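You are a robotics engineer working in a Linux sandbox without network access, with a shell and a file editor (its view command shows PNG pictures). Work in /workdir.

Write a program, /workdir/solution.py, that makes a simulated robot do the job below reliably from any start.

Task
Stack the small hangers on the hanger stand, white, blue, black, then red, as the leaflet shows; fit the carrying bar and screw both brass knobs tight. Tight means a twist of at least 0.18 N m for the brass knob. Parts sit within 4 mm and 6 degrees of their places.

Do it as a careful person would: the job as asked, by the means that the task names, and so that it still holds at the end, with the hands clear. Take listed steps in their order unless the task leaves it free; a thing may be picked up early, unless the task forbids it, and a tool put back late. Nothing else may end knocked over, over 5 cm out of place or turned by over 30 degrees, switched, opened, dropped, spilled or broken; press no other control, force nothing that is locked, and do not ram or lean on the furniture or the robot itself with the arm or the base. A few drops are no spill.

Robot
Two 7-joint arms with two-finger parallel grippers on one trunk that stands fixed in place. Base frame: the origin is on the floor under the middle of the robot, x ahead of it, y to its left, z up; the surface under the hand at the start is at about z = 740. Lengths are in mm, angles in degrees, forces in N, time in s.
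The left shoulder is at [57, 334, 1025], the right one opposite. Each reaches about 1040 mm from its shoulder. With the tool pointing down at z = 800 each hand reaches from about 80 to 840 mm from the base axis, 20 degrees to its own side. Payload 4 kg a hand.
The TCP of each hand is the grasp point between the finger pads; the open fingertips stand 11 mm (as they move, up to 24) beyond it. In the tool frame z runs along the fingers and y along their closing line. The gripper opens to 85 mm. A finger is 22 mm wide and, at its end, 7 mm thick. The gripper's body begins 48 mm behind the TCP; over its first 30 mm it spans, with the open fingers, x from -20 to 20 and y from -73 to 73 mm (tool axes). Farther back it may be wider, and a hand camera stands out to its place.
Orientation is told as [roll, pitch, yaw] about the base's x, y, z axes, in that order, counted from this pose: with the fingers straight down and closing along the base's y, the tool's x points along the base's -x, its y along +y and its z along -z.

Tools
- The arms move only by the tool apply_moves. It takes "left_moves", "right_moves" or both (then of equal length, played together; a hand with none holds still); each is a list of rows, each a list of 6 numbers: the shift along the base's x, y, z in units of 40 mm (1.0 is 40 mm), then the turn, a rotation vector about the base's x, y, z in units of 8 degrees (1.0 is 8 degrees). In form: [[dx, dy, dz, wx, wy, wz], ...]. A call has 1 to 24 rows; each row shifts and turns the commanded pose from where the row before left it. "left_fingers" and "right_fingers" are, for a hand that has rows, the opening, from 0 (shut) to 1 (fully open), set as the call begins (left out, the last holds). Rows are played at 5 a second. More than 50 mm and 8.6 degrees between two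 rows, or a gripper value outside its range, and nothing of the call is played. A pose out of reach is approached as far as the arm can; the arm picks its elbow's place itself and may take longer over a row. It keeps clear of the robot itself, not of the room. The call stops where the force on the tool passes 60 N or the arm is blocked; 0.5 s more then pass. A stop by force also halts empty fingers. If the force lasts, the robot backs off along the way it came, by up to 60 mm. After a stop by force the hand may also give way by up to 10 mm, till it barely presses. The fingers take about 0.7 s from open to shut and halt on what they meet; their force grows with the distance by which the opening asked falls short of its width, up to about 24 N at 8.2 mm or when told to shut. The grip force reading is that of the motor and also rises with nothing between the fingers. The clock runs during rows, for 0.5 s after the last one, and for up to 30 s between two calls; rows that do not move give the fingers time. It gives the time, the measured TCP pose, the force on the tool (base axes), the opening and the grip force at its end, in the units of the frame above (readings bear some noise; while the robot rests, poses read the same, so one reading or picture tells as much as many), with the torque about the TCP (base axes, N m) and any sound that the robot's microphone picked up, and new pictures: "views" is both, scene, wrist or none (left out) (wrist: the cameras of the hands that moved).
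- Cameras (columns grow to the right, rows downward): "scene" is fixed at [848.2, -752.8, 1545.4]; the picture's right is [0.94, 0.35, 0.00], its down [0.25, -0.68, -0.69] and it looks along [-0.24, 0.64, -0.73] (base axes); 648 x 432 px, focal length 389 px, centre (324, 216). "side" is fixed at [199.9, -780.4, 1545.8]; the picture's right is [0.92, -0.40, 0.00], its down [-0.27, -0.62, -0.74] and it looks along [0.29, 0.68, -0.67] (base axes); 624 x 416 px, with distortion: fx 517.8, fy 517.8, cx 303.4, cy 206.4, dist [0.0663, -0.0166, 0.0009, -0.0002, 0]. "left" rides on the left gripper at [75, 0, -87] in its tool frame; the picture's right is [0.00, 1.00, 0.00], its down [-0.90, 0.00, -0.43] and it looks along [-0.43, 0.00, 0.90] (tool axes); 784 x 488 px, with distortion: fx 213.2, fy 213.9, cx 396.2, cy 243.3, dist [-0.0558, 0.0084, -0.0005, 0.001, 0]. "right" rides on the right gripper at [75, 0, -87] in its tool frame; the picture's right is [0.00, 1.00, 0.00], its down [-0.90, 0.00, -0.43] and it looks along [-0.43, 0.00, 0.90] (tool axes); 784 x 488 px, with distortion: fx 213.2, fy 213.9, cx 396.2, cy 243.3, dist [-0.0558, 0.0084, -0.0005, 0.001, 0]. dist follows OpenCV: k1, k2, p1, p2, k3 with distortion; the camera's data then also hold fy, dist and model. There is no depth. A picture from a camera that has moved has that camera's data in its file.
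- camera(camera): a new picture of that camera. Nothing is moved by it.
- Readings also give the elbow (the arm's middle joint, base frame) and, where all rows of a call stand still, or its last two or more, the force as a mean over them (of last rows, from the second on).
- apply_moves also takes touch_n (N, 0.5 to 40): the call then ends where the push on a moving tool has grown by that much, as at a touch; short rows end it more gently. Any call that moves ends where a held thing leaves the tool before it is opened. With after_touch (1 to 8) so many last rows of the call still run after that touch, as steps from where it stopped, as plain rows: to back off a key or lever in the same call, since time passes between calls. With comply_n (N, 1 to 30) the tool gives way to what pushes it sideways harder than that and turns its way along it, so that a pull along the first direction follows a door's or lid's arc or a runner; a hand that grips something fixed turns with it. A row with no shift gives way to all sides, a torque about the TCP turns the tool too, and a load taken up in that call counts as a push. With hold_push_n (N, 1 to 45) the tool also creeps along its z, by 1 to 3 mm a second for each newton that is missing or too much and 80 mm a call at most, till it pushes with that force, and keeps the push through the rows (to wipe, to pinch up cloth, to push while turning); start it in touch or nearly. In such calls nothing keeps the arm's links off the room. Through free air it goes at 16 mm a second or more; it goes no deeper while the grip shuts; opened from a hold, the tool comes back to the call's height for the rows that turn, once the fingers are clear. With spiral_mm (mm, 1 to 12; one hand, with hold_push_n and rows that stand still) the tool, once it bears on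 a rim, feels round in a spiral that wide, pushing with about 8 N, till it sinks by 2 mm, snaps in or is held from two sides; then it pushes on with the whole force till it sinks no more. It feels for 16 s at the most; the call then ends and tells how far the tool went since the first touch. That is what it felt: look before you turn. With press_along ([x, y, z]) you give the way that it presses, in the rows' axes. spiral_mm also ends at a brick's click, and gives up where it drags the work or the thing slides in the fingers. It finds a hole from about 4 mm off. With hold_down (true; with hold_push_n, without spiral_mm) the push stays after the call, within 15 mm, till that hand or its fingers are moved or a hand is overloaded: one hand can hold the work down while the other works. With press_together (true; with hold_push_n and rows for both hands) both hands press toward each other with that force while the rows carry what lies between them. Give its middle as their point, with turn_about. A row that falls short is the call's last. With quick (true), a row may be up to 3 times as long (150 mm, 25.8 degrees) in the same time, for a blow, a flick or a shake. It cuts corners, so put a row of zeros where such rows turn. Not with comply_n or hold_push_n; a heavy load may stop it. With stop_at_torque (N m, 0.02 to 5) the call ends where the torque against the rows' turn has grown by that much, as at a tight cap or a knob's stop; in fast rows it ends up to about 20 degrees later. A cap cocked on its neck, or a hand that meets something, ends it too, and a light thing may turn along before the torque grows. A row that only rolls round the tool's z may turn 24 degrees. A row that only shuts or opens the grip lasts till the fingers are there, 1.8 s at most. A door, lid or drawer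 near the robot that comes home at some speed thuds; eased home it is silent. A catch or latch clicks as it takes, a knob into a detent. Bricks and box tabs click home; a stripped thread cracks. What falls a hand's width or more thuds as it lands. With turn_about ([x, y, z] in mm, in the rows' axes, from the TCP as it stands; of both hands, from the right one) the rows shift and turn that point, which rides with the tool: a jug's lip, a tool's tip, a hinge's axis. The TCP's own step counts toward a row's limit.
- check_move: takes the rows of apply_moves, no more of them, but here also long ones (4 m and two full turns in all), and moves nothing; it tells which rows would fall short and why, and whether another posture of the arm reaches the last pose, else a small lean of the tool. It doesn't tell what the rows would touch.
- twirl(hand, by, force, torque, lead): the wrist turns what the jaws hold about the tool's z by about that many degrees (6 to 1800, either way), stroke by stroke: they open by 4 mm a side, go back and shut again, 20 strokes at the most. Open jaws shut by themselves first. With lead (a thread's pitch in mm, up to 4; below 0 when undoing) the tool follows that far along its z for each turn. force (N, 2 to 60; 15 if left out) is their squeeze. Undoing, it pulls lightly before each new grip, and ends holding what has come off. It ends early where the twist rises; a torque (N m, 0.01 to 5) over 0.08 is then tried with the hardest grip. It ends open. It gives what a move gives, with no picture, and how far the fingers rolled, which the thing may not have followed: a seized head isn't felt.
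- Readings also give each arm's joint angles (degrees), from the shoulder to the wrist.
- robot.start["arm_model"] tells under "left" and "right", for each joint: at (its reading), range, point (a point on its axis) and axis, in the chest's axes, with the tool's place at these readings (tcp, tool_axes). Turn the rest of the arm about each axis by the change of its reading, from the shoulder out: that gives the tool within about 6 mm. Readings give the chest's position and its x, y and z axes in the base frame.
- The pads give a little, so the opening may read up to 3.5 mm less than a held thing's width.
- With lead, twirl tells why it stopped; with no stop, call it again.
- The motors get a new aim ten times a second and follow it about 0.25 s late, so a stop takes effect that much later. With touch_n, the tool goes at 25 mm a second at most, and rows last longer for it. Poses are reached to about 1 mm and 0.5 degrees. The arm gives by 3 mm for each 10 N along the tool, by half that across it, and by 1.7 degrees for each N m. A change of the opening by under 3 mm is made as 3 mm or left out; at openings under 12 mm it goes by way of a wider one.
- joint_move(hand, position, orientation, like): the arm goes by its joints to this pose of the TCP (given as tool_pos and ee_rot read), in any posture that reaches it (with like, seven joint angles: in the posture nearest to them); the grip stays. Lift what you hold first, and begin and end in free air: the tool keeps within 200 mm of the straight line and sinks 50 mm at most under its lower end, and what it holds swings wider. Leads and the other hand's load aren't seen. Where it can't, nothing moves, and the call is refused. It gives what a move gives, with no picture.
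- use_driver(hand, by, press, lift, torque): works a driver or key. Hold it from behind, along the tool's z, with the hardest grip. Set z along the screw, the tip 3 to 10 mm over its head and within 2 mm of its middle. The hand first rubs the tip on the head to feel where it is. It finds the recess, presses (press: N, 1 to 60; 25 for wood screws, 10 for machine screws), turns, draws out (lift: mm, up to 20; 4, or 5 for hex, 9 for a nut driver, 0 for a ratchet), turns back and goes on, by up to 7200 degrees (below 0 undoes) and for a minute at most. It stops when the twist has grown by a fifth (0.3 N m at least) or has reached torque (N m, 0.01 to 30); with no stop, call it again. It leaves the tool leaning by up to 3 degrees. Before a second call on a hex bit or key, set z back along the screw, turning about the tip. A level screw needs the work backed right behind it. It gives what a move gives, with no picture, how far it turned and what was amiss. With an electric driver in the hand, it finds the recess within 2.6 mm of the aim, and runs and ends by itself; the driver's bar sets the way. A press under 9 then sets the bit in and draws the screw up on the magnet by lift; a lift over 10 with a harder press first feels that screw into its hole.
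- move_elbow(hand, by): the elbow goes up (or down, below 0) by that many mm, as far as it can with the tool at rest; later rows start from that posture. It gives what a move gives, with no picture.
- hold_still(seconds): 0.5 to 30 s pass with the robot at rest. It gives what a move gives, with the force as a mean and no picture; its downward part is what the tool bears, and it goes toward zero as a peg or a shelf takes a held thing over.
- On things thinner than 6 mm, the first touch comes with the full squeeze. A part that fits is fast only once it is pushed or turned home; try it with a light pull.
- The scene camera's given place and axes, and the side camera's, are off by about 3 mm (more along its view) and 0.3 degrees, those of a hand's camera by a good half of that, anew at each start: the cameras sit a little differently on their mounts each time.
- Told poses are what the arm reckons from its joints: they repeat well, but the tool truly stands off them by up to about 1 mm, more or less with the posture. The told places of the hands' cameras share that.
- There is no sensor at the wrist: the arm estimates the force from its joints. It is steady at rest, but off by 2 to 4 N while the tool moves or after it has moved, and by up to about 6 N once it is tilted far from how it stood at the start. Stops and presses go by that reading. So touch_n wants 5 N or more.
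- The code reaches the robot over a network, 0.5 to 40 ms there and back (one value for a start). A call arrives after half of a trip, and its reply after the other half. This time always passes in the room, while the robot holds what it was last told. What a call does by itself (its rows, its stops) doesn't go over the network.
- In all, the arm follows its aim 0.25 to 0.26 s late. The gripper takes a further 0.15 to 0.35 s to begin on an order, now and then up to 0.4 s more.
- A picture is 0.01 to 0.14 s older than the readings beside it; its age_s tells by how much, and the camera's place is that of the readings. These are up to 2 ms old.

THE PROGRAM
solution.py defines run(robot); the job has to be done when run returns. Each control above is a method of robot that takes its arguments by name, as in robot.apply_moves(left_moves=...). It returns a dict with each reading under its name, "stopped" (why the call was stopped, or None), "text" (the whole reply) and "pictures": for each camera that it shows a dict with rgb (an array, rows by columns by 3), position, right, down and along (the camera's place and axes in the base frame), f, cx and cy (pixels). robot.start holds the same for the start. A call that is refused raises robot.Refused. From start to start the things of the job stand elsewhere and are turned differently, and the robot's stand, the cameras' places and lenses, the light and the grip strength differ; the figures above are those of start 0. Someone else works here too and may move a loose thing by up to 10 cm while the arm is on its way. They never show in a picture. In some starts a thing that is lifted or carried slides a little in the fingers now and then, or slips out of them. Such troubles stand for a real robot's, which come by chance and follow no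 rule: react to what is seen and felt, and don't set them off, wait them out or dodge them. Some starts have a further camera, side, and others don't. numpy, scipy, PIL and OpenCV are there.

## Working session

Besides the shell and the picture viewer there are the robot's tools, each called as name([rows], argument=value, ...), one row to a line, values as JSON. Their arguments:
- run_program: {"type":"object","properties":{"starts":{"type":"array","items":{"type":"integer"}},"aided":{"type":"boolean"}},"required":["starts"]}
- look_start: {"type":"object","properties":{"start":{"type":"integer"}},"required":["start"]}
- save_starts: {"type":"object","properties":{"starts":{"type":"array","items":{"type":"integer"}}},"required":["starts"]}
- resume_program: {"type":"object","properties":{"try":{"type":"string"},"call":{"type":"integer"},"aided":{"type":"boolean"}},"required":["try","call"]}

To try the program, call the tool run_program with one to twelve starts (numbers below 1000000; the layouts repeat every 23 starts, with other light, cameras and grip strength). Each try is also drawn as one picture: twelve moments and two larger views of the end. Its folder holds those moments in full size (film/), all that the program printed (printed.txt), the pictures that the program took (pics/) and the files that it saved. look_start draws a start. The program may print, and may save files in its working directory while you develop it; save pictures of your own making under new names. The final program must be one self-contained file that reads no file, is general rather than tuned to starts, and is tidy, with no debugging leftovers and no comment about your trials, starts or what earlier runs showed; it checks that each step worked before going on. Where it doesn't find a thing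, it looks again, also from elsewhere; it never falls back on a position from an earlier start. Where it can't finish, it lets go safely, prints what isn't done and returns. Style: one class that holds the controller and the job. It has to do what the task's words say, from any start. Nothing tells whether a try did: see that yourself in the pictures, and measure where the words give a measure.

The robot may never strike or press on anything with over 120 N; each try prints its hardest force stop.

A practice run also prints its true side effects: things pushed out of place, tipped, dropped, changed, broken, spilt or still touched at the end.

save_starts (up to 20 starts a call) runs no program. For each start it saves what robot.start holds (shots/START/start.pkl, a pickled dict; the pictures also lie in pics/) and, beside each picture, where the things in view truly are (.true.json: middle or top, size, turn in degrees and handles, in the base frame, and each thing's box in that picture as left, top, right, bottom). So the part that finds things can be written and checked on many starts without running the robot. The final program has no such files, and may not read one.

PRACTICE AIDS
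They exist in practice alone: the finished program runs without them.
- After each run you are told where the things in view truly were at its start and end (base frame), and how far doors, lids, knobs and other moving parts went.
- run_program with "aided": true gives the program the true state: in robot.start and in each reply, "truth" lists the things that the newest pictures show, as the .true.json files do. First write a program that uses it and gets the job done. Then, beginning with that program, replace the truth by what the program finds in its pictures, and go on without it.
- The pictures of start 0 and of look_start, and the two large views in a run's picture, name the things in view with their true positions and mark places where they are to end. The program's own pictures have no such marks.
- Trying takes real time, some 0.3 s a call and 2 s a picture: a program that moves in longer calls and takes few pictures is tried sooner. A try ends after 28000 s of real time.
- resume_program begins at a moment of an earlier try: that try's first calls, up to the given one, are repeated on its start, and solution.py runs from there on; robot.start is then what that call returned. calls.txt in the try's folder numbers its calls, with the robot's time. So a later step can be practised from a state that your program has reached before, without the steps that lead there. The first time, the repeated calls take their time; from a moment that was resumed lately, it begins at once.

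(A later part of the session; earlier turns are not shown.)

```bash
cd /workdir; cat src/e_plan.py; cat tmp/dbg.py; cat mk.sh; ls runs/042_start69; grep -n twirl runs/042_start69/calls.txt | cut -c1-220
```

```text
    # ------------------------------------------------------------------ planning

    def make_grips(self, kind):
        """Ways to take a part: the tool's frames in the part's, and their costs."""
        if kind == 'hanger':
            spots = [(x, -13, 0, abs(x) / 100) for x in (0, 25, -25, 50, -50)]
            spots += [(side * x, 68.7 - .446 * x, -24 * side, .3 + x / 100) for x in (45, 65) for side in (1, -1)]
            ways = itertools.product(spots, (0, 180), (0, 10, -10, 20, -20, 28, -28), (0,))
        elif kind == 'bar':
            spots = [(x, 0, 0, abs(x) / 60) for x in (0, 25, -25, -35, -45, 50, -55)]
            ways = itertools.product(spots, (0,), (0, 10, -10, 20, -20, 28, -28), (0, 5, -5, 10, -10))
        else:
            pitches = (0, 15, -15, 25, -25, 35, -35, 45, -45, 85, -85, 135, -135)
            ways = itertools.product([(0, 0, 0, 0)], (0,), pitches, (0,))
        frames, costs = [], []
        for (x, y, yaw, cost), flip, pitch, roll in ways:
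            z = (3.5 if kind == 'knob' else 2) + np.abs(np.sin(np.radians([pitch, roll]))) @ (11, OPENING[kind] / 2 + 7)
            tips = self.frame(x, y, min(z, 11.3), roll) @ self.tool((0, 0, 0, 0, pitch, yaw + flip))
            frames.append(tips @ self.frame(z=6 * (abs(pitch) == 85) - TIP))
            costs.append(cost + (min(abs(pitch), 45) / 30) ** 2 + (roll / 8) ** 2)
        return np.array(frames), np.array(costs)

    def twins(self, name, f):
        """The frames at which a part looks the same as at f."""
        step = {'knob': 15, 'bar': 180}.get(self.kind(name), 360)
        return np.array([f @ self.frame(yaw=yaw) for yaw in range(0, 360, step)])

    def visit_costs(self, hand, tools, rise, gap, skip):
        """The cost of coming down by `rise` to each tool frame; endless where the hand can't."""
        poses = self.unwrapped(hand, self.poses_of(tools))
        up = np.array([0, 0, rise, 0, 0, 0])
        strain = np.maximum(self.strain(hand, poses), self.strain(hand, poses + up))
        costs = np.full(len(poses), np.inf)
        fine = strain <= 1
        if fine.any():
            room = np.min([self.room(poses[fine] + up * part, gap, skip) for part in (0, .3, .6, 1)], 0)
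            costs[fine] = np.where(room > 1.5, 1.5 * strain[fine] ** 2 + np.maximum(1 - room / 10, 0), np.inf)
        return costs.reshape(tools.shape[:-2])

    def put_costs(self, hand, name, goal):
        """For each grip and each twin of the goal, the cost of putting the part there."""
        kind = self.kind(name)
        tools = self.twins(name, goal)[None] @ self.grips[kind][0][:, None]
        on_stand = goal[2, 3] > TABLE + PLATE - 2
        costs = self.visit_costs(hand, tools, TABLE + STUD + 15 - goal[2, 3] if on_stand else 45, OPENING[kind],
                                 (name, *self.seated))
        if kind == 'bar' and on_stand:      # the end under the camera has to be in the picture
            ends = np.linalg.inv(self.grips[kind][0])[:, :3] @ (-POST - 21, 0, HEIGHT[kind], 1)
            costs[~self.shows(dict(self.lens[hand], frame=self.mount[hand]), ends)] = np.inf
        if kind == 'knob' and on_stand:
            costs[tools[..., 2, 2] > -.999] = np.inf
            costs += np.minimum(self.visit_costs(hand, tools @ self.frame(-40, 0, -28), 0, 28, tuple(self.where)), 2)
        return costs

    def both_hands(self, name, goal):
        return {hand: self.put_costs(hand, name, goal) for hand in HANDS}

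    def choose(self, name, source, put_costs):
        """The cheapest (cost, hand, grip, twin of the source, twin of the goal) by which a part can be carried."""
        kind, best = self.kind(name), (np.inf,)
        grips, own = self.grips[kind]
        for hand, put in put_costs.items():
            take = self.visit_costs(hand, self.twins(name, source)[None] @ grips[:, None], 45, OPENING[kind], (name,))
            costs = own + take.min(1) + put.min(1)
            for part, used, grip in self.tried:
                if (part, used) == (name, hand):
                    costs += .15 + .3 * (np.arange(len(costs)) == grip)
            i = costs.argmin()
            if costs[i] < best[0]:
                best = (costs[i], hand, i, take[i].argmin(), put[i].argmin())
        return best

    def spare_room(self, name, f, heights=(5,)):
        """How far a part at f would lie from the other things, at these heights over its underside."""
        points = self.place(f, [(x, y, z) for x, y in self.shapes[self.kind(name)]['rim'][::6] for z in heights])
        skip = (name, *self.seated) if name == 'stand' else (name,)
        return min(self.wall - 20 - points[:, 1].max(), points[:, 0].min() - 270, points[:, 1].min() + 470,
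                   *(self.distance(other, g, points).min() for other, g in self.where.items() if other not in skip))

    def free_places(self, name, headings, margin=45):
        """Places on the bare table for a part, the most central first."""
        places = [self.frame(x, y, TABLE, yaw=yaw) for x in range(340, 700, 40) for y in range(-320, 321, 40)
                  for yaw in headings]
        places.sort(key=lambda f: np.hypot(f[0, 3] - 480, f[1, 3]))
        return (f for f in places if self.spare_room(name, f, OVERHEAD) > margin)

    def draw_plan(self, name, spots, shift):
        """The cost, the hand and its pose that best draw a part along, at one of these spots of it."""
        f, held = self.where[name], name == 'stand'
        ways = list(itertools.product(spots, (0, -15, -30, -40), range(0, 360, 15)))
        tools = np.array([self.tool((*self.place(f, spot), 0, pitch, yaw)) @ self.frame(-10 * (pitch < 0), 0, -24)
                          for spot, pitch, yaw in ways])
        own = np.array([(pitch / 40) ** 2 + np.abs(spot[0]) / 100 - f[:3, :3] @ spot @ shift / 2e4
                        for spot, pitch, _ in ways])
        gap, lowest, rise = (OPENING['stand'], 0, 65) if held else (0, 12, 30)
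        best = (np.inf,)
        for hand in HANDS:
            costs = own + sum(self.visit_costs(hand, self.frame(*shift * part + (0, 0, lowest)) @ tools, rise, gap,
                                               (name, *self.seated) if held and part else ())
                              for part in (0, .5, 1)) / 3
            if costs.min() < best[0]:
                best = (costs.min(), hand, self.pose_for(hand, tools[costs.argmin()]))
        return best

    def slides(self, name, longest):
        """Shifts toward the robot by which a part can slide over the table without meeting anything."""
        f = self.where[name]
        margin = min(6, self.spare_room(name, f) - 1)
        for angle in np.radians((180, 155, 205, 125, 235, 90, 270)):
            for length in range(15, longest + 1, 15):
                shift = length * np.array([np.cos(angle), np.sin(angle), 0])
                if self.spare_room(name, self.frame(*shift) @ f) < margin:
                    break
                yield shift



import pickle, sys, time, traceback
np.set_printoptions(precision=1, suppress=True, linewidth=200)
def P6(f): return np.r_[f[:3,3],Rotation.from_matrix(f[:3,:3]).as_euler('xyz',degrees=True)]
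class Dev(Caddy):
    n=0; k=0
    def __init__(s,robot):
        s.log=open('log.txt','w'); super().__init__(robot); s.worst=0; s.truth=[]
    def say(s,*a): print(f"[{s.n} t{s.last['time']:.0f}]",*a,file=s.log,flush=True)
    def call(s,control,**a):
        st=super().call(control,**a); s.n+=1; l=s.last
        h=a.get('hand') or ('left' if 'left_moves' in a else 'right')
        s.worst=max(s.worst,l['left_elbow'][1] if s.n>3 else 0)
        s.say('   .',control,h,len(a.get(h+'_moves',[])),s.read_pose(l,h),'F',np.array(l[h+'_force']),'Tz',l[h+'_ft_torque'][2],'gap',l[h+'_finger_gap'],l[h+'_grip_force'],'q7',l[h+'_joint angles'][6],'%.0f'%s.posture(h,s.pose(h)[None])[2][0],'el',np.array(l[h+'_elbow']),st or '',l.get('fingers rolled',''),[x for x in l['text'].split('\n') if 'sound' in x or 'heard' in x or 'microph' in x] or '')
        if l.get('truth'): s.truth=l['truth']
        if control=='twirl' or 'spiral_mm' in a: s.say('TEXT',{k:v for k,v in l.items() if not k.startswith(('left','right','chest','pict','truth','text'))},[x for x in l['text'].split('\n') if not x.startswith(('left','right','chest','time'))])
        return st
    def make_view(s,reply,hand):
        v=super().make_view(reply,hand); s.k+=1; v['id']=s.k
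        pickle.dump(dict(reply={k:x for k,x in reply.items() if k!='text'},hand=hand,mount=s.mount[hand],mounts=dict(s.mount),wall=s.wall,where=dict(s.where),load=s.load,seated=dict(s.seated),setbacks=list(s.setbacks),tight=set(s.tight),call=s.n),open(f'v{s.k:03}.pkl','wb'))
        return v
    def err(s,name,f):
        kind=s.kind(name)
        if kind=='stud':
            T=[t for t in s.truth if t['name']=='hanger stand']
            if not T: return ''
            P=s.place(s.frame(*T[0]['centre'][:2],740,yaw=T[0]['yaw']),[(122,-28,108),(-122,-28,108)])-f[:3,3]
            return f'err {-P[np.linalg.norm(P,axis=1).argmin()]}'
        nm={'hanger':'small hanger','knob':'brass knob','bar':'carrying bar','stand':'hanger stand'}[kind]
        c=s.place(f,{'hanger':(0,60.5,5),'knob':(0,0,11),'bar':(0,0,6),'stand':(0,28,60)}[kind])
        T=[t for t in s.truth if t['name']==nm]
        if not T: return ''
        t=min(T,key=lambda t:np.linalg.norm(c-t['centre']))
        return f"err {c-t['centre']} {0 if kind=='knob' else (s.heading(f)-t['yaw']+90)%180-90:.1f} tilt {t['tilt']}"
    def fit(s,name,prior,views,*a,**k):
        f,c,sh=super().fit(name,prior,views,*a,**k)
        s.say(' fit',sys._getframe(1).f_code.co_name,name,[v['id'] for v in views],P6(f),'d',P6(np.linalg.inv(prior)@f),f'n{c:.0f} sh{sh:.2f}',s.err(name,f))
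        return f,c,sh
    def match(s,kind,*a,**k):
        f,sc=super().match(kind,*a,**k); s.say(' match',kind,P6(f),f'{sc:.2f}'); return f,sc
    def pick(s,name,hand,grip,twin):
        s.say('PICK',name,hand,s.poses_of(s.grips[s.kind(name)][0][grip])[0]); return super().pick(name,hand,grip,twin)
    def next_shift(s,holes,misses):
        r=super().next_shift(holes,misses)
        if misses: s.say('MISS',P6(misses[-1][0]),misses[-1][1],'next',P6(r))
        return r
    def find_stud(s,hand,seat):
        s.goal=super().find_stud(hand,seat); return s.goal
    def start_knob(s,hand,seat):
        super().start_knob(hand,seat)
        if s.goal is not None: s.say('DROPPED at',(s.tool(s.pose(hand))@s.load[1]-s.goal)[:3,3]@s.tool(s.pose(hand))[:3,:3])
    def report(s,t):
        tb=traceback.extract_tb(t.__traceback__); s.say('TROUBLE',t,[x.name for x in tb if x.name!='g'][1:]); str(t).startswith('inj') or print(f'!{s.n}',str(t)[:90]); s.nt=getattr(s,'nt',0)+1
        if s.nt>=s.maxt: raise SystemError('stop')
    maxt=12
def wrapm(n):
    def g(s,*a,**k):
        s.say(n.upper(),*[x if not isinstance(x,np.ndarray) or x.ndim<2 else P6(x) for x in a if not isinstance(x,(dict,list))]); r=getattr(Caddy,n)(s,*a,**k)
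        if n in('thread_on','in_seat','lower'): s.say(n,'->',r)
        return r
    setattr(Dev,n,g)
for n in('tighten','slide','relay','aim','thread_on','confirm','in_seat','install','survey','lower','put_down','free_hands','examine','set_upright'):
    if hasattr(Caddy,n): wrapm(n)
def run(robot):
    d=Dev(robot); t0=time.process_time()
    try: d.run()
    except Exception as e:
        d.say(traceback.format_exc()); print('EXC',repr(e))
    print('seated',len(d.seated),'tight',len(d.tight),'wall',d.wall,'elbow gap',round(d.wall-d.worst),'cpu',round(time.process_time()-t0))
#!/bin/bash
cd /workdir; cat src/[a-y]_*.py > solution.py
if [ "$1" = final ]; then cat src/z_run.py >> solution.py; else cat tmp/dbg.py "$@" >> solution.py; fi
python3 -m py_compile solution.py && wc -l solution.py
calls.txt
film
film.png
pics
printed.txt
solution.py
191:191 350.9 s twirl
193:193 412.4 s twirl
195:195 474.3 s twirl
197:197 551.0 s twirl
199:199 615.7 s twirl
201:201 646.1 s twirl
203:203 667.2 s twirl
205:205 688.0 s twirl
207:207 717.0 s twirl
209:209 747.2 s twirl
211:211 776.8 s twirl
213:213 806.4 s twirl
215:215 821.3 s twirl
260:260 936.9 s twirl
262:262 998.2 s twirl
264:264 1059.3 s twirl
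266:266 1102.7 s twirl
268:268 1115.1 s twirl
270:270 1137.2 s twirl
272:272 1159.6 s twirl
274:274 1182.6 s twirl
276:276 1203.4 s twirl
278:278 1225.5 s twirl
280:280 1248.5 s twirl
282:282 1269.3 s twirl
284:284 1290.4 s twirl
286:286 1311.2 s twirl
288:288 1342.5 s twirl
290:290 1364.0 s twirl
292:292 1384.9 s twirl
```

```bash
cd /workdir; cat > solution.py <<'E'
def run(robot):
    def show(r):
        print({k:v for k,v in r.items() if not k.startswith(('left','right','chest','pict','truth','text','arm_model'))})
        for h in ('left','right'): print(h, r[h+'_tool_pos'], r[h+'_ee_rot'], r[h+'_finger_gap'], r[h+'_force'], r[h+'_ft_torque'], r[h+'_joint angles'])
    r=robot.start
    show(r)
    hand=min(('left','right'),key=lambda h:r[h+'_tool_pos'][2])
    for i in range(3):
        r=robot.twirl(hand=hand,by=720,force=30,torque=.3,lead=1.25)
        show(r)
E
```

```text
(no output)
```

resume_program(try="042_start69", call=199)

```text
start 69: the program ran to its end; ended at 777 s after 3 calls; force stops 0; side effects: none; picture: runs/044_start69/film.png
truly, at the start (base frame, mm): hanger stand middle [556.0, 94.0, 800.0], turned -168.0 degrees; small hanger middle [435.0, -263.0, 745.0], turned -65.0 degrees; small hanger middle [751.0, 359.0, 745.0], turned -90.0 degrees; small hanger middle [522.0, 364.0, 745.0], turned -87.0 degrees; small hanger middle [696.0, -328.0, 745.0], turned -97.0 degrees; carrying bar middle [790.0, -24.0, 746.0], turned -90.0 degrees; brass knob middle [362.0, 210.0, 751.0], turned -121.0 degrees; brass knob middle [512.0, -52.0, 751.0], turned 39.0 degrees
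truly, at the end (base frame, mm): hanger stand middle [555.0, 95.0, 800.0], turned -168.0 degrees; small hanger middle [562.0, 63.0, 765.0], turned -168.0 degrees; small hanger middle [563.0, 62.0, 775.0], turned -168.0 degrees; small hanger middle [562.0, 63.0, 785.0], turned -168.0 degrees; small hanger middle [561.0, 63.0, 795.0], turned -168.0 degrees; carrying bar middle [550.0, 121.0, 841.0], turned -168.0 degrees; brass knob middle [362.0, 210.0, 751.0], turned -121.0 degrees; brass knob middle [430.0, 96.0, 859.0], turned 159.0 degrees; drying rod middle [544.0, -658.0, 763.0], turned -90.0 degrees
{'stopped': 'the twist at the wrist rose to the torque asked for', 'time': 615.7, 'fingers rolled': 563.0, 'strokes': 5}
left [431.0, 94.1, 878.8] [0.0, -0.3, 40.2] 40.9 [0.2, -0.1, -1.3] [-0.21, 0.08, 0.0] [7.0, 34.5, -38.4, 101.3, 26.4, 53.4, 83.2]
right [290.7, -479.7, 1080.5] [0.1, -0.1, 170.1] 30.5 [1.5, 0.5, 0.3] [0.01, 0.22, -0.02] [23.9, -9.6, 48.6, 105.8, 7.4, 80.7, 13.2]
{'stopped': 'the twist at the wrist rose to the torque asked for', 'time': 678.5, 'fingers rolled': 547.0, 'strokes': 6}
left [430.5, 93.5, 880.0] [-0.6, 0.2, 91.4] 42.0 [1.9, 0.4, -1.7] [-0.1, 0.21, 0.02] [15.6, 30.8, -24.6, 102.1, 16.4, 50.1, 40.9]
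right [290.7, -479.7, 1080.5] [0.1, -0.1, 170.1] 30.5 [1.2, -0.9, -1.1] [0.17, 0.2, -0.02] [23.8, -9.6, 48.6, 105.8, 7.4, 80.7, 13.2]
{'stopped': 'the twist at the wrist rose to the torque asked for', 'time': 708.8, 'fingers rolled': 186.0, 'strokes': 4}
left [430.3, 94.2, 881.0] [-0.7, 0.5, 85.5] 40.3 [0.2, 0.6, -0.6] [-0.15, 0.03, -0.04] [14.0, 30.8, -26.4, 102.3, 17.2, 50.0, 46.3]
right [290.7, -479.7, 1080.5] [0.1, -0.1, 170.1] 30.5 [0.9, -0.4, -1.8] [0.21, 0.17, -0.11] [23.8, -9.5, 48.5, 105.8, 7.4, 80.7, 13.3]
{'stopped': None, 'time': 777.3, 'fingers rolled': 720.0, 'strokes': 6}
left [430.5, 93.7, 882.3] [-0.9, 0.6, 85.8] 41.7 [0.5, 1.5, -2.0] [-0.33, 0.1, 0.01] [14.1, 30.7, -26.4, 102.3, 17.2, 50.0, 45.9]
right [290.7, -479.7, 1080.5] [0.1, -0.1, 170.1] 30.5 [0.3, -1.1, 1.1] [0.2, 0.21, 0.02] [23.7, -9.5, 48.5, 105.8, 7.3, 80.7, 13.3]
```

```bash
cd /workdir; cat > solution.py <<'E'
def run(robot):
    r=robot.start
    hand=min(('left','right'),key=lambda h:r[h+'_tool_pos'][2])
    def mv(rows,**k):
        r=robot.apply_moves(**{hand+'_moves':rows},**k); h=hand
        print(r['stopped'],r[h+'_tool_pos'], r[h+'_ee_rot'], r[h+'_finger_gap'], r[h+'_grip_force'], r[h+'_force'], r[h+'_ft_torque'],r[h+'_joint angles'][6]); return r
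    Z=[0]*6
    mv([[0,0,0,0,0,1]]*8+[Z]*3)
    mv([Z]*6,**{hand+'_fingers':0})
    for i in range(14): mv([[0,0,0,0,0,-.5]]*2+[Z]*2)
    mv([Z]*6,**{hand+'_fingers':.5})
E
```

```text
(no output)
```

resume_program(try="042_start69", call=199)

```text
start 69: the program ran to its end; ended at 641 s after 17 calls; force stops 0; side effects: none; picture: runs/045_start69/film.png
truly, at the start (base frame, mm): hanger stand middle [556.0, 94.0, 800.0], turned -168.0 degrees; small hanger middle [435.0, -263.0, 745.0], turned -65.0 degrees; small hanger middle [751.0, 359.0, 745.0], turned -90.0 degrees; small hanger middle [522.0, 364.0, 745.0], turned -87.0 degrees; small hanger middle [696.0, -328.0, 745.0], turned -97.0 degrees; carrying bar middle [790.0, -24.0, 746.0], turned -90.0 degrees; brass knob middle [362.0, 210.0, 751.0], turned -121.0 degrees; brass knob middle [512.0, -52.0, 751.0], turned 39.0 degrees
truly, at the end (base frame, mm): hanger stand middle [556.0, 94.0, 800.0], turned -167.0 degrees; small hanger middle [563.0, 62.0, 765.0], turned -167.0 degrees; small hanger middle [564.0, 61.0, 775.0], turned -167.0 degrees; small hanger middle [562.0, 62.0, 785.0], turned -167.0 degrees; small hanger middle [562.0, 62.0, 795.0], turned -168.0 degrees; carrying bar middle [551.0, 120.0, 841.0], turned -167.0 degrees; brass knob middle [362.0, 210.0, 751.0], turned -121.0 degrees; brass knob middle [431.0, 94.0, 859.0], turned 161.0 degrees; drying rod middle [544.0, -658.0, 763.0], turned -90.0 degrees
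None [431.1, 94.6, 878.4] [-0.3, -0.4, 104.3] 40.9 0.1 [-0.9, 0.4, -0.5] [-0.19, -0.16, -0.11] 30.0
None [430.7, 94.4, 878.5] [-0.2, -0.4, 104.2] 27.7 21.5 [-2.4, 0.0, -0.7] [-0.16, -0.17, -0.11] 30.0
None [430.7, 94.5, 878.5] [-0.3, -0.4, 96.7] 27.7 21.9 [-0.6, 1.7, 0.1] [-0.24, 0.01, 0.14] 36.3
None [430.8, 94.0, 878.6] [-0.2, -0.5, 88.6] 27.7 22.3 [0.4, 1.6, -1.2] [-0.21, 0.26, 0.11] 42.9
None [430.9, 94.0, 878.6] [0.1, -0.3, 80.7] 27.7 21.7 [-2.2, 0.6, -2.4] [-0.18, -0.24, 0.1] 49.8
None [430.8, 93.7, 878.6] [0.0, -0.3, 72.6] 28.0 22.2 [-0.7, 0.5, -1.1] [-0.14, 0.11, 0.11] 56.4
None [431.0, 94.2, 878.6] [-0.1, -0.2, 64.3] 27.7 22.0 [-0.3, -0.2, -2.7] [-0.12, -0.07, -0.01] 63.4
None [431.3, 94.6, 878.7] [-0.1, -0.3, 56.4] 27.7 22.3 [-0.6, 1.6, -0.8] [-0.25, 0.0, 0.03] 69.9
None [431.3, 94.8, 878.6] [-0.2, -0.4, 48.8] 27.7 22.1 [3.0, 1.3, -1.0] [-0.07, 0.16, 0.09] 76.1
None [430.8, 94.2, 878.7] [-0.2, -0.5, 40.8] 27.7 21.9 [2.1, 0.2, -1.9] [-0.32, 0.3, 0.16] 82.4
None [431.0, 94.3, 878.7] [-0.2, -0.5, 32.8] 27.7 22.1 [1.1, -0.2, -2.7] [0.02, 0.19, 0.05] 89.1
None [431.0, 94.2, 878.8] [-0.2, -0.5, 24.7] 28.0 21.8 [-0.3, 2.6, 0.0] [-0.49, 0.0, -0.04] 95.8
None [431.1, 94.2, 878.8] [-0.2, -0.5, 16.7] 27.7 21.8 [1.6, 1.2, 0.6] [-0.32, 0.33, -0.01] 102.5
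None [431.6, 94.0, 878.9] [0.1, -0.5, 8.6] 26.9 22.1 [0.9, 0.4, -0.4] [-0.12, 0.21, -0.02] 109.1
None [431.4, 93.9, 878.9] [0.0, -0.5, 0.5] 27.7 21.8 [-0.1, 0.9, -1.0] [-0.25, 0.07, 0.06] 115.7
None [431.5, 93.8, 878.9] [0.0, -0.6, -7.3] 27.7 21.7 [0.7, 1.5, -0.9] [-0.3, -0.01, 0.21] 122.1
None [431.2, 94.0, 878.6] [0.0, -0.6, -7.8] 42.8 0.0 [1.1, 0.8, -1.7] [-0.22, 0.12, 0.0] 122.5
```

```bash
cd /workdir; grep -n twirl runs/042_start68/calls.txt | cut -c1-60; grep -n twirl runs/042_start6[0-7]/calls.txt | awk -F: '{print $1}' | uniq -c; grep -h "TEXT" runs/03[3-9]*/log.txt runs/02[89]*/log.txt | grep -o "'stopped': [^,]*," | sort | uniq -c
cat > solution.py <<'E'
import numpy as np
def run(robot):
    r=robot.start
    h=hand=min(('left','right'),key=lambda h:r[h+'_tool_pos'][2])
    def knob(r):
        return [(t['centre'],t['yaw']) for t in r.get('truth',[]) if t['name']=='brass knob' and t['centre'][2]>850]
    def mv(rows,**k):
        return robot.apply_moves(**{hand+'_moves':rows},**k)
    Z=[0]*6
    y0=r[h+'_ee_rot'][2]
    r=mv([Z],views='wrist'); print(r[h+'_joint angles'],[t for t in r['truth'] if t['name']=='brass knob'])
    def back():
        r=mv([Z]*5,**{hand+'_fingers':.5})
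        d=(y0+48-r[h+'_ee_rot'][2]+180)%360-180
        mv([[0,0,0,0,0,d/8/8]]*8+[Z]*2)
    for shut in (0,1):
        for tq in (.06,.1,.14,.18,.22,.26,.3):
            out=[]
            for rep in range(2):
                back()
                if shut: mv([Z]*6,**{hand+'_fingers':0})
                r=mv([[0,0,0,0,0,-.25]]*24,stop_at_torque=tq)
                out.append((bool(r['stopped']),round((y0+48-r[h+'_ee_rot'][2]+180)%360-180),r[h+'_ft_torque'][2]))
            r=mv([Z],views='wrist')
            print(shut,tq,out,r[h+'_grip_force'],knob(r))
    back()
E
```

```text
185:185 348.8 s twirl
187:187 410.6 s twirl
189:189 471.7 s twirl
191:191 484.8 s twirl
193:193 499.3 s twirl
221:221 591.9 s twirl
223:223 653.3 s twirl
225:225 714.5 s twirl
227:227 738.2 s twirl
229:229 751.5 s twirl
     10 runs/042_start60/calls.txt
     10 runs/042_start61/calls.txt
     10 runs/042_start62/calls.txt
     10 runs/042_start63/calls.txt
     10 runs/042_start64/calls.txt
     10 runs/042_start65/calls.txt
     10 runs/042_start66/calls.txt
     11 runs/042_start67/calls.txt
     90 'stopped': 'the twist at the wrist rose to the torque asked for',
    145 'stopped': None,
```

resume_program(try="042_start69", call=199, aided=true)

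```text
start 69: the program ran to its end; ended at 884 s after 115 calls; force stops 0; side effects: none; picture: runs/046_start69/film.png
truly, at the start (base frame, mm): hanger stand middle [556.0, 94.0, 800.0], turned -168.0 degrees; small hanger middle [435.0, -263.0, 745.0], turned -65.0 degrees; small hanger middle [751.0, 359.0, 745.0], turned -90.0 degrees; small hanger middle [522.0, 364.0, 745.0], turned -87.0 degrees; small hanger middle [696.0, -328.0, 745.0], turned -97.0 degrees; carrying bar middle [790.0, -24.0, 746.0], turned -90.0 degrees; brass knob middle [362.0, 210.0, 751.0], turned -121.0 degrees; brass knob middle [512.0, -52.0, 751.0], turned 39.0 degrees
truly, at the end (base frame, mm): hanger stand middle [556.0, 94.0, 800.0], turned -167.0 degrees; small hanger middle [563.0, 62.0, 765.0], turned -167.0 degrees; small hanger middle [564.0, 61.0, 775.0], turned -167.0 degrees; small hanger middle [562.0, 62.0, 785.0], turned -167.0 degrees; small hanger middle [562.0, 62.0, 795.0], turned -168.0 degrees; carrying bar middle [551.0, 120.0, 841.0], turned -167.0 degrees; brass knob middle [362.0, 210.0, 751.0], turned -121.0 degrees; brass knob middle [431.0, 94.0, 859.0], turned 160.0 degrees; drying rod middle [544.0, -658.0, 763.0], turned -90.0 degrees
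[7.0, 34.5, -38.4, 101.3, 26.4, 53.4, 83.2] [{'name': 'brass knob', 'centre': [362.0, 210.0, 751.0], 'size': [28.0, 28.0, 23.0], 'yaw': -121.0, 'tilt': 0, 'foot_top_z': [740.0, 763.0]}, {'name': 'brass knob', 'centre': [431.0, 94.0, 859.0], 'size': [28.0, 28.0, 23.0], 'yaw': 162.0, 'tilt': 0, 'foot_top_z': [848.0, 871.0]}]
0 0.06 [(True, 4, -0.06), (True, 3, 0.03)] 0.1 [([431.0, 94.0, 859.0], 162.0)]
0 0.1 [(False, 48, -0.04), (False, 48, -0.03)] 0.1 [([431.0, 94.0, 859.0], 162.0)]
0 0.14 [(False, 48, -0.09), (False, 48, -0.06)] 0.1 [([431.0, 94.0, 859.0], 162.0)]
0 0.18 [(False, 48, -0.14), (False, 48, -0.09)] 0.0 [([431.0, 94.0, 859.0], 162.0)]
0 0.22 [(False, 48, -0.06), (False, 48, -0.13)] 0.0 [([431.0, 94.0, 859.0], 162.0)]
0 0.26 [(True, 8, 0.0), (False, 48, -0.14)] 0.0 [([431.0, 94.0, 859.0], 162.0)]
0 0.3 [(False, 48, 0.01), (False, 48, -0.03)] 0.0 [([431.0, 94.0, 859.0], 162.0)]
1 0.06 [(True, 0, -0.11), (True, 0, -0.12)] 22.1 [([431.0, 94.0, 859.0], 162.0)]
1 0.1 [(True, 0, -0.07), (True, 0, -0.01)] 22.3 [([431.0, 94.0, 859.0], 162.0)]
1 0.14 [(True, 0, -0.08), (True, 0, -0.04)] 22.1 [([431.0, 94.0, 859.0], 162.0)]
1 0.18 [(True, 4, -0.09), (True, 0, -0.21)] 21.6 [([431.0, 94.0, 859.0], 162.0)]
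1 0.22 [(True, 2, -0.18), (True, 2, -0.08)] 21.2 [([431.0, 94.0, 859.0], 162.0)]
1 0.26 [(False, 48, 0.13), (True, 40, -0.28)] 21.7 [([431.0, 94.0, 859.0], 161.0)]
1 0.3 [(True, 42, -0.12), (True, 8, 0.09)] 21.9 [([431.0, 94.0, 859.0], 160.0)]
```

```bash
cd /workdir; cat > solution.py <<'E'
import numpy as np
def run(robot):
    r=robot.start
    h=hand=min(('left','right'),key=lambda h:r[h+'_tool_pos'][2])
    def mv(rows,**k):
        return robot.apply_moves(**{hand+'_moves':rows},**k)
    Z=[0]*6
    def knob():
        r=mv([Z],views='wrist')
        return [t['yaw'] for t in r.get('truth',[]) if t['name']=='brass knob' and t['centre'][2]>850]
    print(knob())
    for tq in (.05,.05,.08,.1,.14,.18,.22,.26,.3,.3,.35,.4,.5):
        r=robot.twirl(hand=hand,by=360 if tq<.06 else 90,force=30,torque=tq,lead=1.25 if tq<.06 else .01)
        print(tq,(r['stopped'] or '')[:60],r['fingers rolled'],r['strokes'],r[h+'_tool_pos'][2],knob())
E
```

```text
(no output)
```

resume_program(try="042_start68", call=190, aided=true)

```text
start 68: the program ran to its end; ended at 668 s after 27 calls; force stops 0; side effects: none; picture: runs/047_start68/film.png
truly, at the start (base frame, mm): hanger stand middle [551.0, -28.0, 800.0], turned -173.0 degrees; small hanger middle [462.0, -201.0, 745.0], turned 1.0 degrees; small hanger middle [750.0, 358.0, 745.0], turned -89.0 degrees; small hanger middle [473.0, 375.0, 745.0], turned 9.0 degrees; small hanger middle [774.0, -278.0, 745.0], turned -86.0 degrees; carrying bar middle [784.0, 29.0, 746.0], turned -104.0 degrees; brass knob middle [492.0, 89.0, 751.0], turned -83.0 degrees; brass knob middle [545.0, 84.0, 751.0], turned -142.0 degrees
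truly, at the end (base frame, mm): hanger stand middle [550.0, -27.0, 800.0], turned -173.0 degrees; small hanger middle [555.0, -59.0, 765.0], turned -172.0 degrees; small hanger middle [554.0, -60.0, 775.0], turned -173.0 degrees; small hanger middle [554.0, -58.0, 785.0], turned -173.0 degrees; small hanger middle [555.0, -59.0, 795.0], turned -173.0 degrees; carrying bar middle [547.0, 1.0, 841.0], turned -173.0 degrees; brass knob middle [492.0, 89.0, 751.0], turned -83.0 degrees; brass knob middle [425.0, -15.0, 859.0], turned 169.0 degrees; drying rod middle [544.0, -658.0, 763.0], turned -90.0 degrees
[177.0]
0.05 the twist at the wrist rose to the torque asked for 0.0 2 877.9 [175.0]
0.05 the twist at the wrist rose to the torque asked for 0.0 2 877.8 [174.0]
0.08 the twist at the wrist rose to the torque asked for 0.0 2 877.9 [174.0]
0.1 the twist at the wrist rose to the torque asked for 0.0 2 877.9 [174.0]
0.14 the twist at the wrist rose to the torque asked for 0.0 2 878.1 [174.0]
0.18 the twist at the wrist rose to the torque asked for 0.0 2 878.2 [174.0]
0.22 the twist at the wrist rose to the torque asked for 36.0 2 878.1 [173.0]
0.26 the twist at the wrist rose to the torque asked for 0.0 2 878.2 [171.0]
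0.3 the twist at the wrist rose to the torque asked for 37.0 3 878.6 [171.0]
0.3 the twist at the wrist rose to the torque asked for 1.0 2 878.6 [171.0]
0.35  90.0 2 878.9 [170.0]
0.4  90.0 2 879.2 [170.0]
0.5  90.0 2 879.9 [169.0]
```

resume_program(try="042_start69", call=196, aided=true)

```text
start 69: the program ran to its end; ended at 690 s after 27 calls; force stops 0; side effects: none; picture: runs/048_start69/film.png
truly, at the start (base frame, mm): hanger stand middle [556.0, 94.0, 800.0], turned -168.0 degrees; small hanger middle [435.0, -263.0, 745.0], turned -65.0 degrees; small hanger middle [751.0, 359.0, 745.0], turned -90.0 degrees; small hanger middle [522.0, 364.0, 745.0], turned -87.0 degrees; small hanger middle [696.0, -328.0, 745.0], turned -97.0 degrees; carrying bar middle [790.0, -24.0, 746.0], turned -90.0 degrees; brass knob middle [362.0, 210.0, 751.0], turned -121.0 degrees; brass knob middle [512.0, -52.0, 751.0], turned 39.0 degrees
truly, at the end (base frame, mm): hanger stand middle [555.0, 94.0, 800.0], turned -167.0 degrees; small hanger middle [563.0, 62.0, 765.0], turned -167.0 degrees; small hanger middle [564.0, 61.0, 775.0], turned -167.0 degrees; small hanger middle [562.0, 62.0, 785.0], turned -167.0 degrees; small hanger middle [562.0, 62.0, 795.0], turned -167.0 degrees; carrying bar middle [550.0, 120.0, 841.0], turned -167.0 degrees; brass knob middle [362.0, 210.0, 751.0], turned -121.0 degrees; brass knob middle [430.0, 93.0, 859.0], turned 164.0 degrees; drying rod middle [544.0, -658.0, 763.0], turned -90.0 degrees
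[170.0]
0.05 the twist at the wrist rose to the torque asked for 0.0 2 877.9 [170.0]
0.05 the twist at the wrist rose to the torque asked for 0.0 2 878.0 [170.0]
0.08 the twist at the wrist rose to the torque asked for 0.0 2 878.3 [170.0]
0.1 the twist at the wrist rose to the torque asked for 1.0 2 878.7 [170.0]
0.14 the twist at the wrist rose to the torque asked for 0.0 2 878.8 [170.0]
0.18 the twist at the wrist rose to the torque asked for 0.0 2 878.8 [169.0]
0.22 the twist at the wrist rose to the torque asked for 2.0 2 878.9 [167.0]
0.26  90.0 2 879.5 [166.0]
0.3  90.0 3 879.6 [165.0]
0.3  90.0 3 880.4 [165.0]
0.35  90.0 2 881.2 [165.0]
0.4  90.0 2 881.7 [164.0]
0.5  90.0 2 881.7 [164.0]
```

```bash
cd /workdir; cp solution_042.py solution.py; ls runs | tail -6
```

```text
043_start63
044_start69
045_start69
046_start69
047_start68
048_start69
```

```bash
cd /workdir; cat > solution.py <<'E'
import numpy as np
def run(robot):
    r=robot.start
    h=hand=min(('left','right'),key=lambda h:r[h+'_tool_pos'][2])
    def mv(rows,**k):
        return robot.apply_moves(**{hand+'_moves':rows},**k)
    Z=[0]*6
    def knob():
        r=mv([Z],views='wrist')
        return [t['yaw'] for t in r.get('truth',[]) if t['name']=='brass knob' and t['centre'][2]>850]
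    def tz(n=10):
        R=[robot.hold_still(seconds=.5) for _ in range(n)]
        v=[r[h+'_ft_torque'][2] for r in R]
        return f"Tz {np.mean(v):.3f} sd {np.std(v):.3f} yaw {R[0][h+'_ee_rot'][2]} {R[-1][h+'_ee_rot'][2]} F {R[-1][h+'_grip_force']}"
    print(knob(),tz(), [robot.hold_still(seconds=5)[h+'_ft_torque'][2] for _ in range(5)])
    mv([Z]*6,**{hand+'_fingers':0})
    mv([[0,0,0,0,0,.5]]*7+[Z]); print('undone',knob(),tz())
    mv([Z]*5,**{hand+'_fingers':.5}); mv([Z]*6,**{hand+'_fingers':0})
    for i,d in enumerate([6,4,4,3,3,3,3,3,3,3,3,4,8,8]):
        mv([[0,0,0,0,0,-d/16]]*2+[Z]); print(d,tz(),knob())
    mv([Z]*5,**{hand+'_fingers':.5}); print('open',tz(),knob())
    mv([[0,0,0,0,0,-.25]]*2+[Z]); print('open, rolled',tz(),knob())
E
```

```text
(no output)
```

resume_program(try="042_start68", call=190, aided=true)

```text
start 68: the program ran to its end; ended at 721 s after 223 calls; force stops 0; side effects: none; picture: runs/049_start68/film.png
truly, at the start (base frame, mm): hanger stand middle [551.0, -28.0, 800.0], turned -173.0 degrees; small hanger middle [462.0, -201.0, 745.0], turned 1.0 degrees; small hanger middle [750.0, 358.0, 745.0], turned -89.0 degrees; small hanger middle [473.0, 375.0, 745.0], turned 9.0 degrees; small hanger middle [774.0, -278.0, 745.0], turned -86.0 degrees; carrying bar middle [784.0, 29.0, 746.0], turned -104.0 degrees; brass knob middle [492.0, 89.0, 751.0], turned -83.0 degrees; brass knob middle [545.0, 84.0, 751.0], turned -142.0 degrees
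truly, at the end (base frame, mm): hanger stand middle [550.0, -27.0, 800.0], turned -172.0 degrees; small hanger middle [556.0, -60.0, 765.0], turned -172.0 degrees; small hanger middle [554.0, -61.0, 775.0], turned -172.0 degrees; small hanger middle [554.0, -59.0, 785.0], turned -173.0 degrees; small hanger middle [555.0, -60.0, 795.0], turned -172.0 degrees; carrying bar middle [547.0, 0.0, 841.0], turned -173.0 degrees; brass knob middle [492.0, 89.0, 751.0], turned -83.0 degrees; brass knob middle [425.0, -16.0, 859.0], turned 172.0 degrees; drying rod middle [544.0, -658.0, 763.0], turned -90.0 degrees
[177.0] Tz 0.040 sd 0.013 yaw 7.1 7.1 F 0.0 [0.04, 0.04, 0.03, 0.03, 0.06]
undone [-167.0] Tz 0.056 sd 0.014 yaw 34.8 34.8 F 28.5
6 Tz 0.088 sd 0.043 yaw 28.9 28.9 F 28.8 [-173.0]
4 Tz 0.101 sd 0.073 yaw 25.1 25.1 F 28.8 [-177.0]
4 Tz 0.043 sd 0.072 yaw 21.1 21.0 F 29.1 [179.0]
3 Tz 0.043 sd 0.045 yaw 18.2 18.0 F 28.6 [176.0]
3 Tz 0.118 sd 0.054 yaw 15.3 15.1 F 28.7 [175.0]
3 Tz 0.156 sd 0.049 yaw 12.3 12.1 F 28.9 [174.0]
3 Tz 0.191 sd 0.054 yaw 9.3 9.2 F 28.6 [173.0]
3 Tz 0.144 sd 0.054 yaw 6.4 6.1 F 28.9 [173.0]
3 Tz 0.172 sd 0.059 yaw 3.2 3.0 F 29.1 [172.0]
3 Tz 0.189 sd 0.052 yaw 0.1 0.0 F 28.4 [172.0]
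3 Tz 0.220 sd 0.029 yaw -2.7 -2.9 F 28.6 [172.0]
4 Tz 0.168 sd 0.066 yaw -6.9 -7.0 F 28.4 [172.0]
8 Tz -0.026 sd 0.054 yaw -15.0 -15.2 F 29.2 [172.0]
8 Tz -0.062 sd 0.055 yaw -23.1 -23.2 F 28.2 [172.0]
open Tz -0.018 sd 0.007 yaw -23.2 -23.2 F 0.0 [172.0]
open, rolled Tz 0.135 sd 0.008 yaw -27.0 -27.0 F 0.1 [172.0]
```

resume_program(try="042_start69", call=196, aided=true)

```text
start 69: the program ran to its end; ended at 728 s after 223 calls; force stops 0; side effects: none; picture: runs/050_start69/film.png
truly, at the start (base frame, mm): hanger stand middle [556.0, 94.0, 800.0], turned -168.0 degrees; small hanger middle [435.0, -263.0, 745.0], turned -65.0 degrees; small hanger middle [751.0, 359.0, 745.0], turned -90.0 degrees; small hanger middle [522.0, 364.0, 745.0], turned -87.0 degrees; small hanger middle [696.0, -328.0, 745.0], turned -97.0 degrees; carrying bar middle [790.0, -24.0, 746.0], turned -90.0 degrees; brass knob middle [362.0, 210.0, 751.0], turned -121.0 degrees; brass knob middle [512.0, -52.0, 751.0], turned 39.0 degrees
truly, at the end (base frame, mm): hanger stand middle [556.0, 94.0, 800.0], turned -167.0 degrees; small hanger middle [563.0, 62.0, 765.0], turned -167.0 degrees; small hanger middle [564.0, 61.0, 775.0], turned -167.0 degrees; small hanger middle [562.0, 62.0, 785.0], turned -167.0 degrees; small hanger middle [562.0, 62.0, 795.0], turned -168.0 degrees; carrying bar middle [551.0, 120.0, 841.0], turned -167.0 degrees; brass knob middle [362.0, 210.0, 751.0], turned -121.0 degrees; brass knob middle [431.0, 94.0, 859.0], turned 167.0 degrees; drying rod middle [544.0, -658.0, 763.0], turned -90.0 degrees
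[170.0] Tz -0.064 sd 0.005 yaw 12.1 12.1 F 0.0 [-0.06, -0.06, -0.06, -0.07, -0.07]
undone [-161.0] Tz -0.057 sd 0.005 yaw 40.5 40.4 F 21.2
6 Tz -0.108 sd 0.004 yaw 34.3 34.3 F 22.1 [-167.0]
4 Tz -0.021 sd 0.007 yaw 30.3 30.3 F 21.4 [-171.0]
4 Tz -0.033 sd 0.009 yaw 26.5 26.4 F 21.9 [-175.0]
3 Tz -0.048 sd 0.029 yaw 23.4 23.4 F 21.8 [-178.0]
3 Tz 0.027 sd 0.046 yaw 20.3 20.3 F 21.5 [179.0]
3 Tz -0.058 sd 0.039 yaw 17.6 17.6 F 22.3 [176.0]
3 Tz -0.006 sd 0.020 yaw 14.5 14.4 F 21.5 [173.0]
3 Tz -0.040 sd 0.024 yaw 11.5 11.4 F 22.1 [170.0]
3 Tz 0.056 sd 0.029 yaw 8.7 8.5 F 22.1 [168.0]
3 Tz -0.002 sd 0.029 yaw 5.7 5.6 F 21.3 [168.0]
3 Tz -0.061 sd 0.024 yaw 2.5 2.4 F 21.8 [167.0]
4 Tz 0.010 sd 0.058 yaw -1.4 -1.5 F 21.9 [167.0]
8 Tz -0.013 sd 0.010 yaw -9.5 -9.6 F 21.3 [167.0]
8 Tz -0.096 sd 0.045 yaw -17.6 -17.7 F 21.6 [167.0]
open Tz -0.089 sd 0.005 yaw -17.7 -17.7 F 0.0 [167.0]
open, rolled Tz -0.034 sd 0.007 yaw -21.6 -21.6 F 0.2 [167.0]
```

```bash
cd /workdir; cp solution.py tmp/probe_torque.py; cp solution_042.py solution.py
```

```text
(no output)
```

```bash
cd /workdir; cmp solution.py solution_042.py && echo same; python3 - <<'E'
import glob,re
for f in sorted(glob.glob('runs/0[23]*/log.txt')):
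    t=open(f).read()
    if t.count('TEXT')<8: continue
    F=[float(m) for m in re.findall(r'gap 2[67]\.\d+ ([\d.]+) q7',t) if float(m)>10]
    out=[]
    for part in t.split('TIGHTEN')[1:]:
        L=re.findall(r"TEXT \{'stopped': (None|'[^']*').*?'fingers rolled': (-?[\d.]+)",part)
        out.append(' '.join(f"{abs(float(b)):.0f}{'' if a=='None' else '*'}" for a,b in L))
    import numpy as np
    print(f[5:-8],round(np.median(F),1) if F else None,' | '.join(out))
E
```

```text
same
021_start0 23.8 
021_start5 43.7 
021_start7 19.8 
024_start10 26.7 720 720 720 38* 1* | 720 720 720 11* 1*
024_start21 39.8 720 720 720 2* 0* | 720 720 720 1* 2*
024_start8 32.8 720 720 720 34* 2* | 720 720 720 11* 1*
025_start1 20.8 310* 720 720 720 720 720 720 720
025_start11 33.9 720 720 720 41* 1* | 720 720 720 2* 1*
025_start12 34.8 720 720 720 11* 1* | 720 720 720 11* 1*
025_start14 31.8 720 720 720 2* 38* | 720 720 720 11* 146*
025_start15 21.8 720 720 720 2* 37* | 720 720 720 133* 48*
025_start16 28.7 720 720 720 21* 38* | 720 720 720 278* 29*
025_start17 27.7 720 720 720 2* 38* | 720 720 720 30* 43*
025_start18 39.8 720 720 720 15* 1* | 720 720 720 11* 1*
025_start19 44.9 720 720 720 1* 0* | 720 720 720 10* 0*
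025_start6 29.7 720 720 720 11* 71* | 720 720 720 38* 1*
026_start0 23.8 720 720 720 164* 43* | 720 720 720 45* 2*
026_start2 34.7 720 720 720 1* 1* | 720 720 720 2* 0*
026_start22 42.8 720 720 720 11* 1* | 720 720 720 2* 2*
026_start3 25.9 720 720 720 11* 1* | 720 720 720 1* 1*
027_start1 20.8 720 720 720 601 22* 180 180 180 180 180 180 180 180 180 115* | 720 720 720 380 532* 180 180 180 180 180 180 180 180 180 180
027_start12 34.8 720 720 720 11* 2* | 720 720 720 11* 1*
027_start13 33.8 720 720 694* 1* | 720 720 690* 180 2*
027_start17 27.8 720 720 720 1* 39* | 720 720 720 2* 0*
027_start20 38.8 720 720 720 2* 1* | 720 720 720 2* 1*
027_start4 32.8 720 720 720 29* 75* | 720 720 720 11* 1*
027_start6 29.8 720 720 720 11* 2* | 720 720 720 2* 1*
028_start23 33.7 720 720 720 2* 75* | 720 720 720 2* 1*
028_start24 24.8 720 720 720 478 120* 180 180 2* | 720 720 720 21* 162*
028_start25 28.8 720 720 720 48* 1* | 720 720 720 2* 121*
028_start26 30.8 720 720 720 2* 1* | 720 720 720 38* 1*
028_start27 25.8 720 720 720 53* 180 180 180 180 2* | 720 720 720 112* 180 1*
028_start28 39.7 720 720 720 11* 1* | 720 720 720 1* 29*
028_start29 40.8 720 720 720 11* 1* | 720 720 720 2* 2*
028_start31 26.8 720 720 720 1* 47* | 720 720 720 11* 127*
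028_start32 36.8 720 720 720 11* 1* | 720 720 720 1* 1*
028_start33 33.9 720 720 720 43* 1* | 720 720 720 11* 1*
028_start34 38.9 720 720 720 21* 2* | 720 720 720 45* 38*
029_start35 36.9 720 720 720 11* 1* | 720 720 720 1* 1*
029_start36 43.8 720 720 720 11* 1* | 720 720 720 2* 2*
029_start38 36.9 720 720 720 2* 1* | 720 720 720 2* 1*
029_start39 43.8 720 720 720 2* 1* | 720 720 720 2* 1*
029_start40 29.7 720 720 720 2* 1* | 720 720 720 2* 1*
029_start41 36.9 720 720 720 43* 1* | 720 720 720 11* 1*
029_start42 20.8 720 720 720 202* 180 150* | 720 720 720 313* 180 180 180 140*
029_start43 37.8 720 720 720 21* 1* | 720 720 720 11* 1*
029_start44 44.8 720 720 691* 1* | 720 720 690* 1*
029_start45 33.9 720 720 720 2* 2* | 720 720 720 2* 2*
032_start30 33.8 720 720 720 2* 2* | 720 720 720 11* 2*
034_start50 39.9 720 720 720 11* 1* | 720 720 720 1* 1*
```

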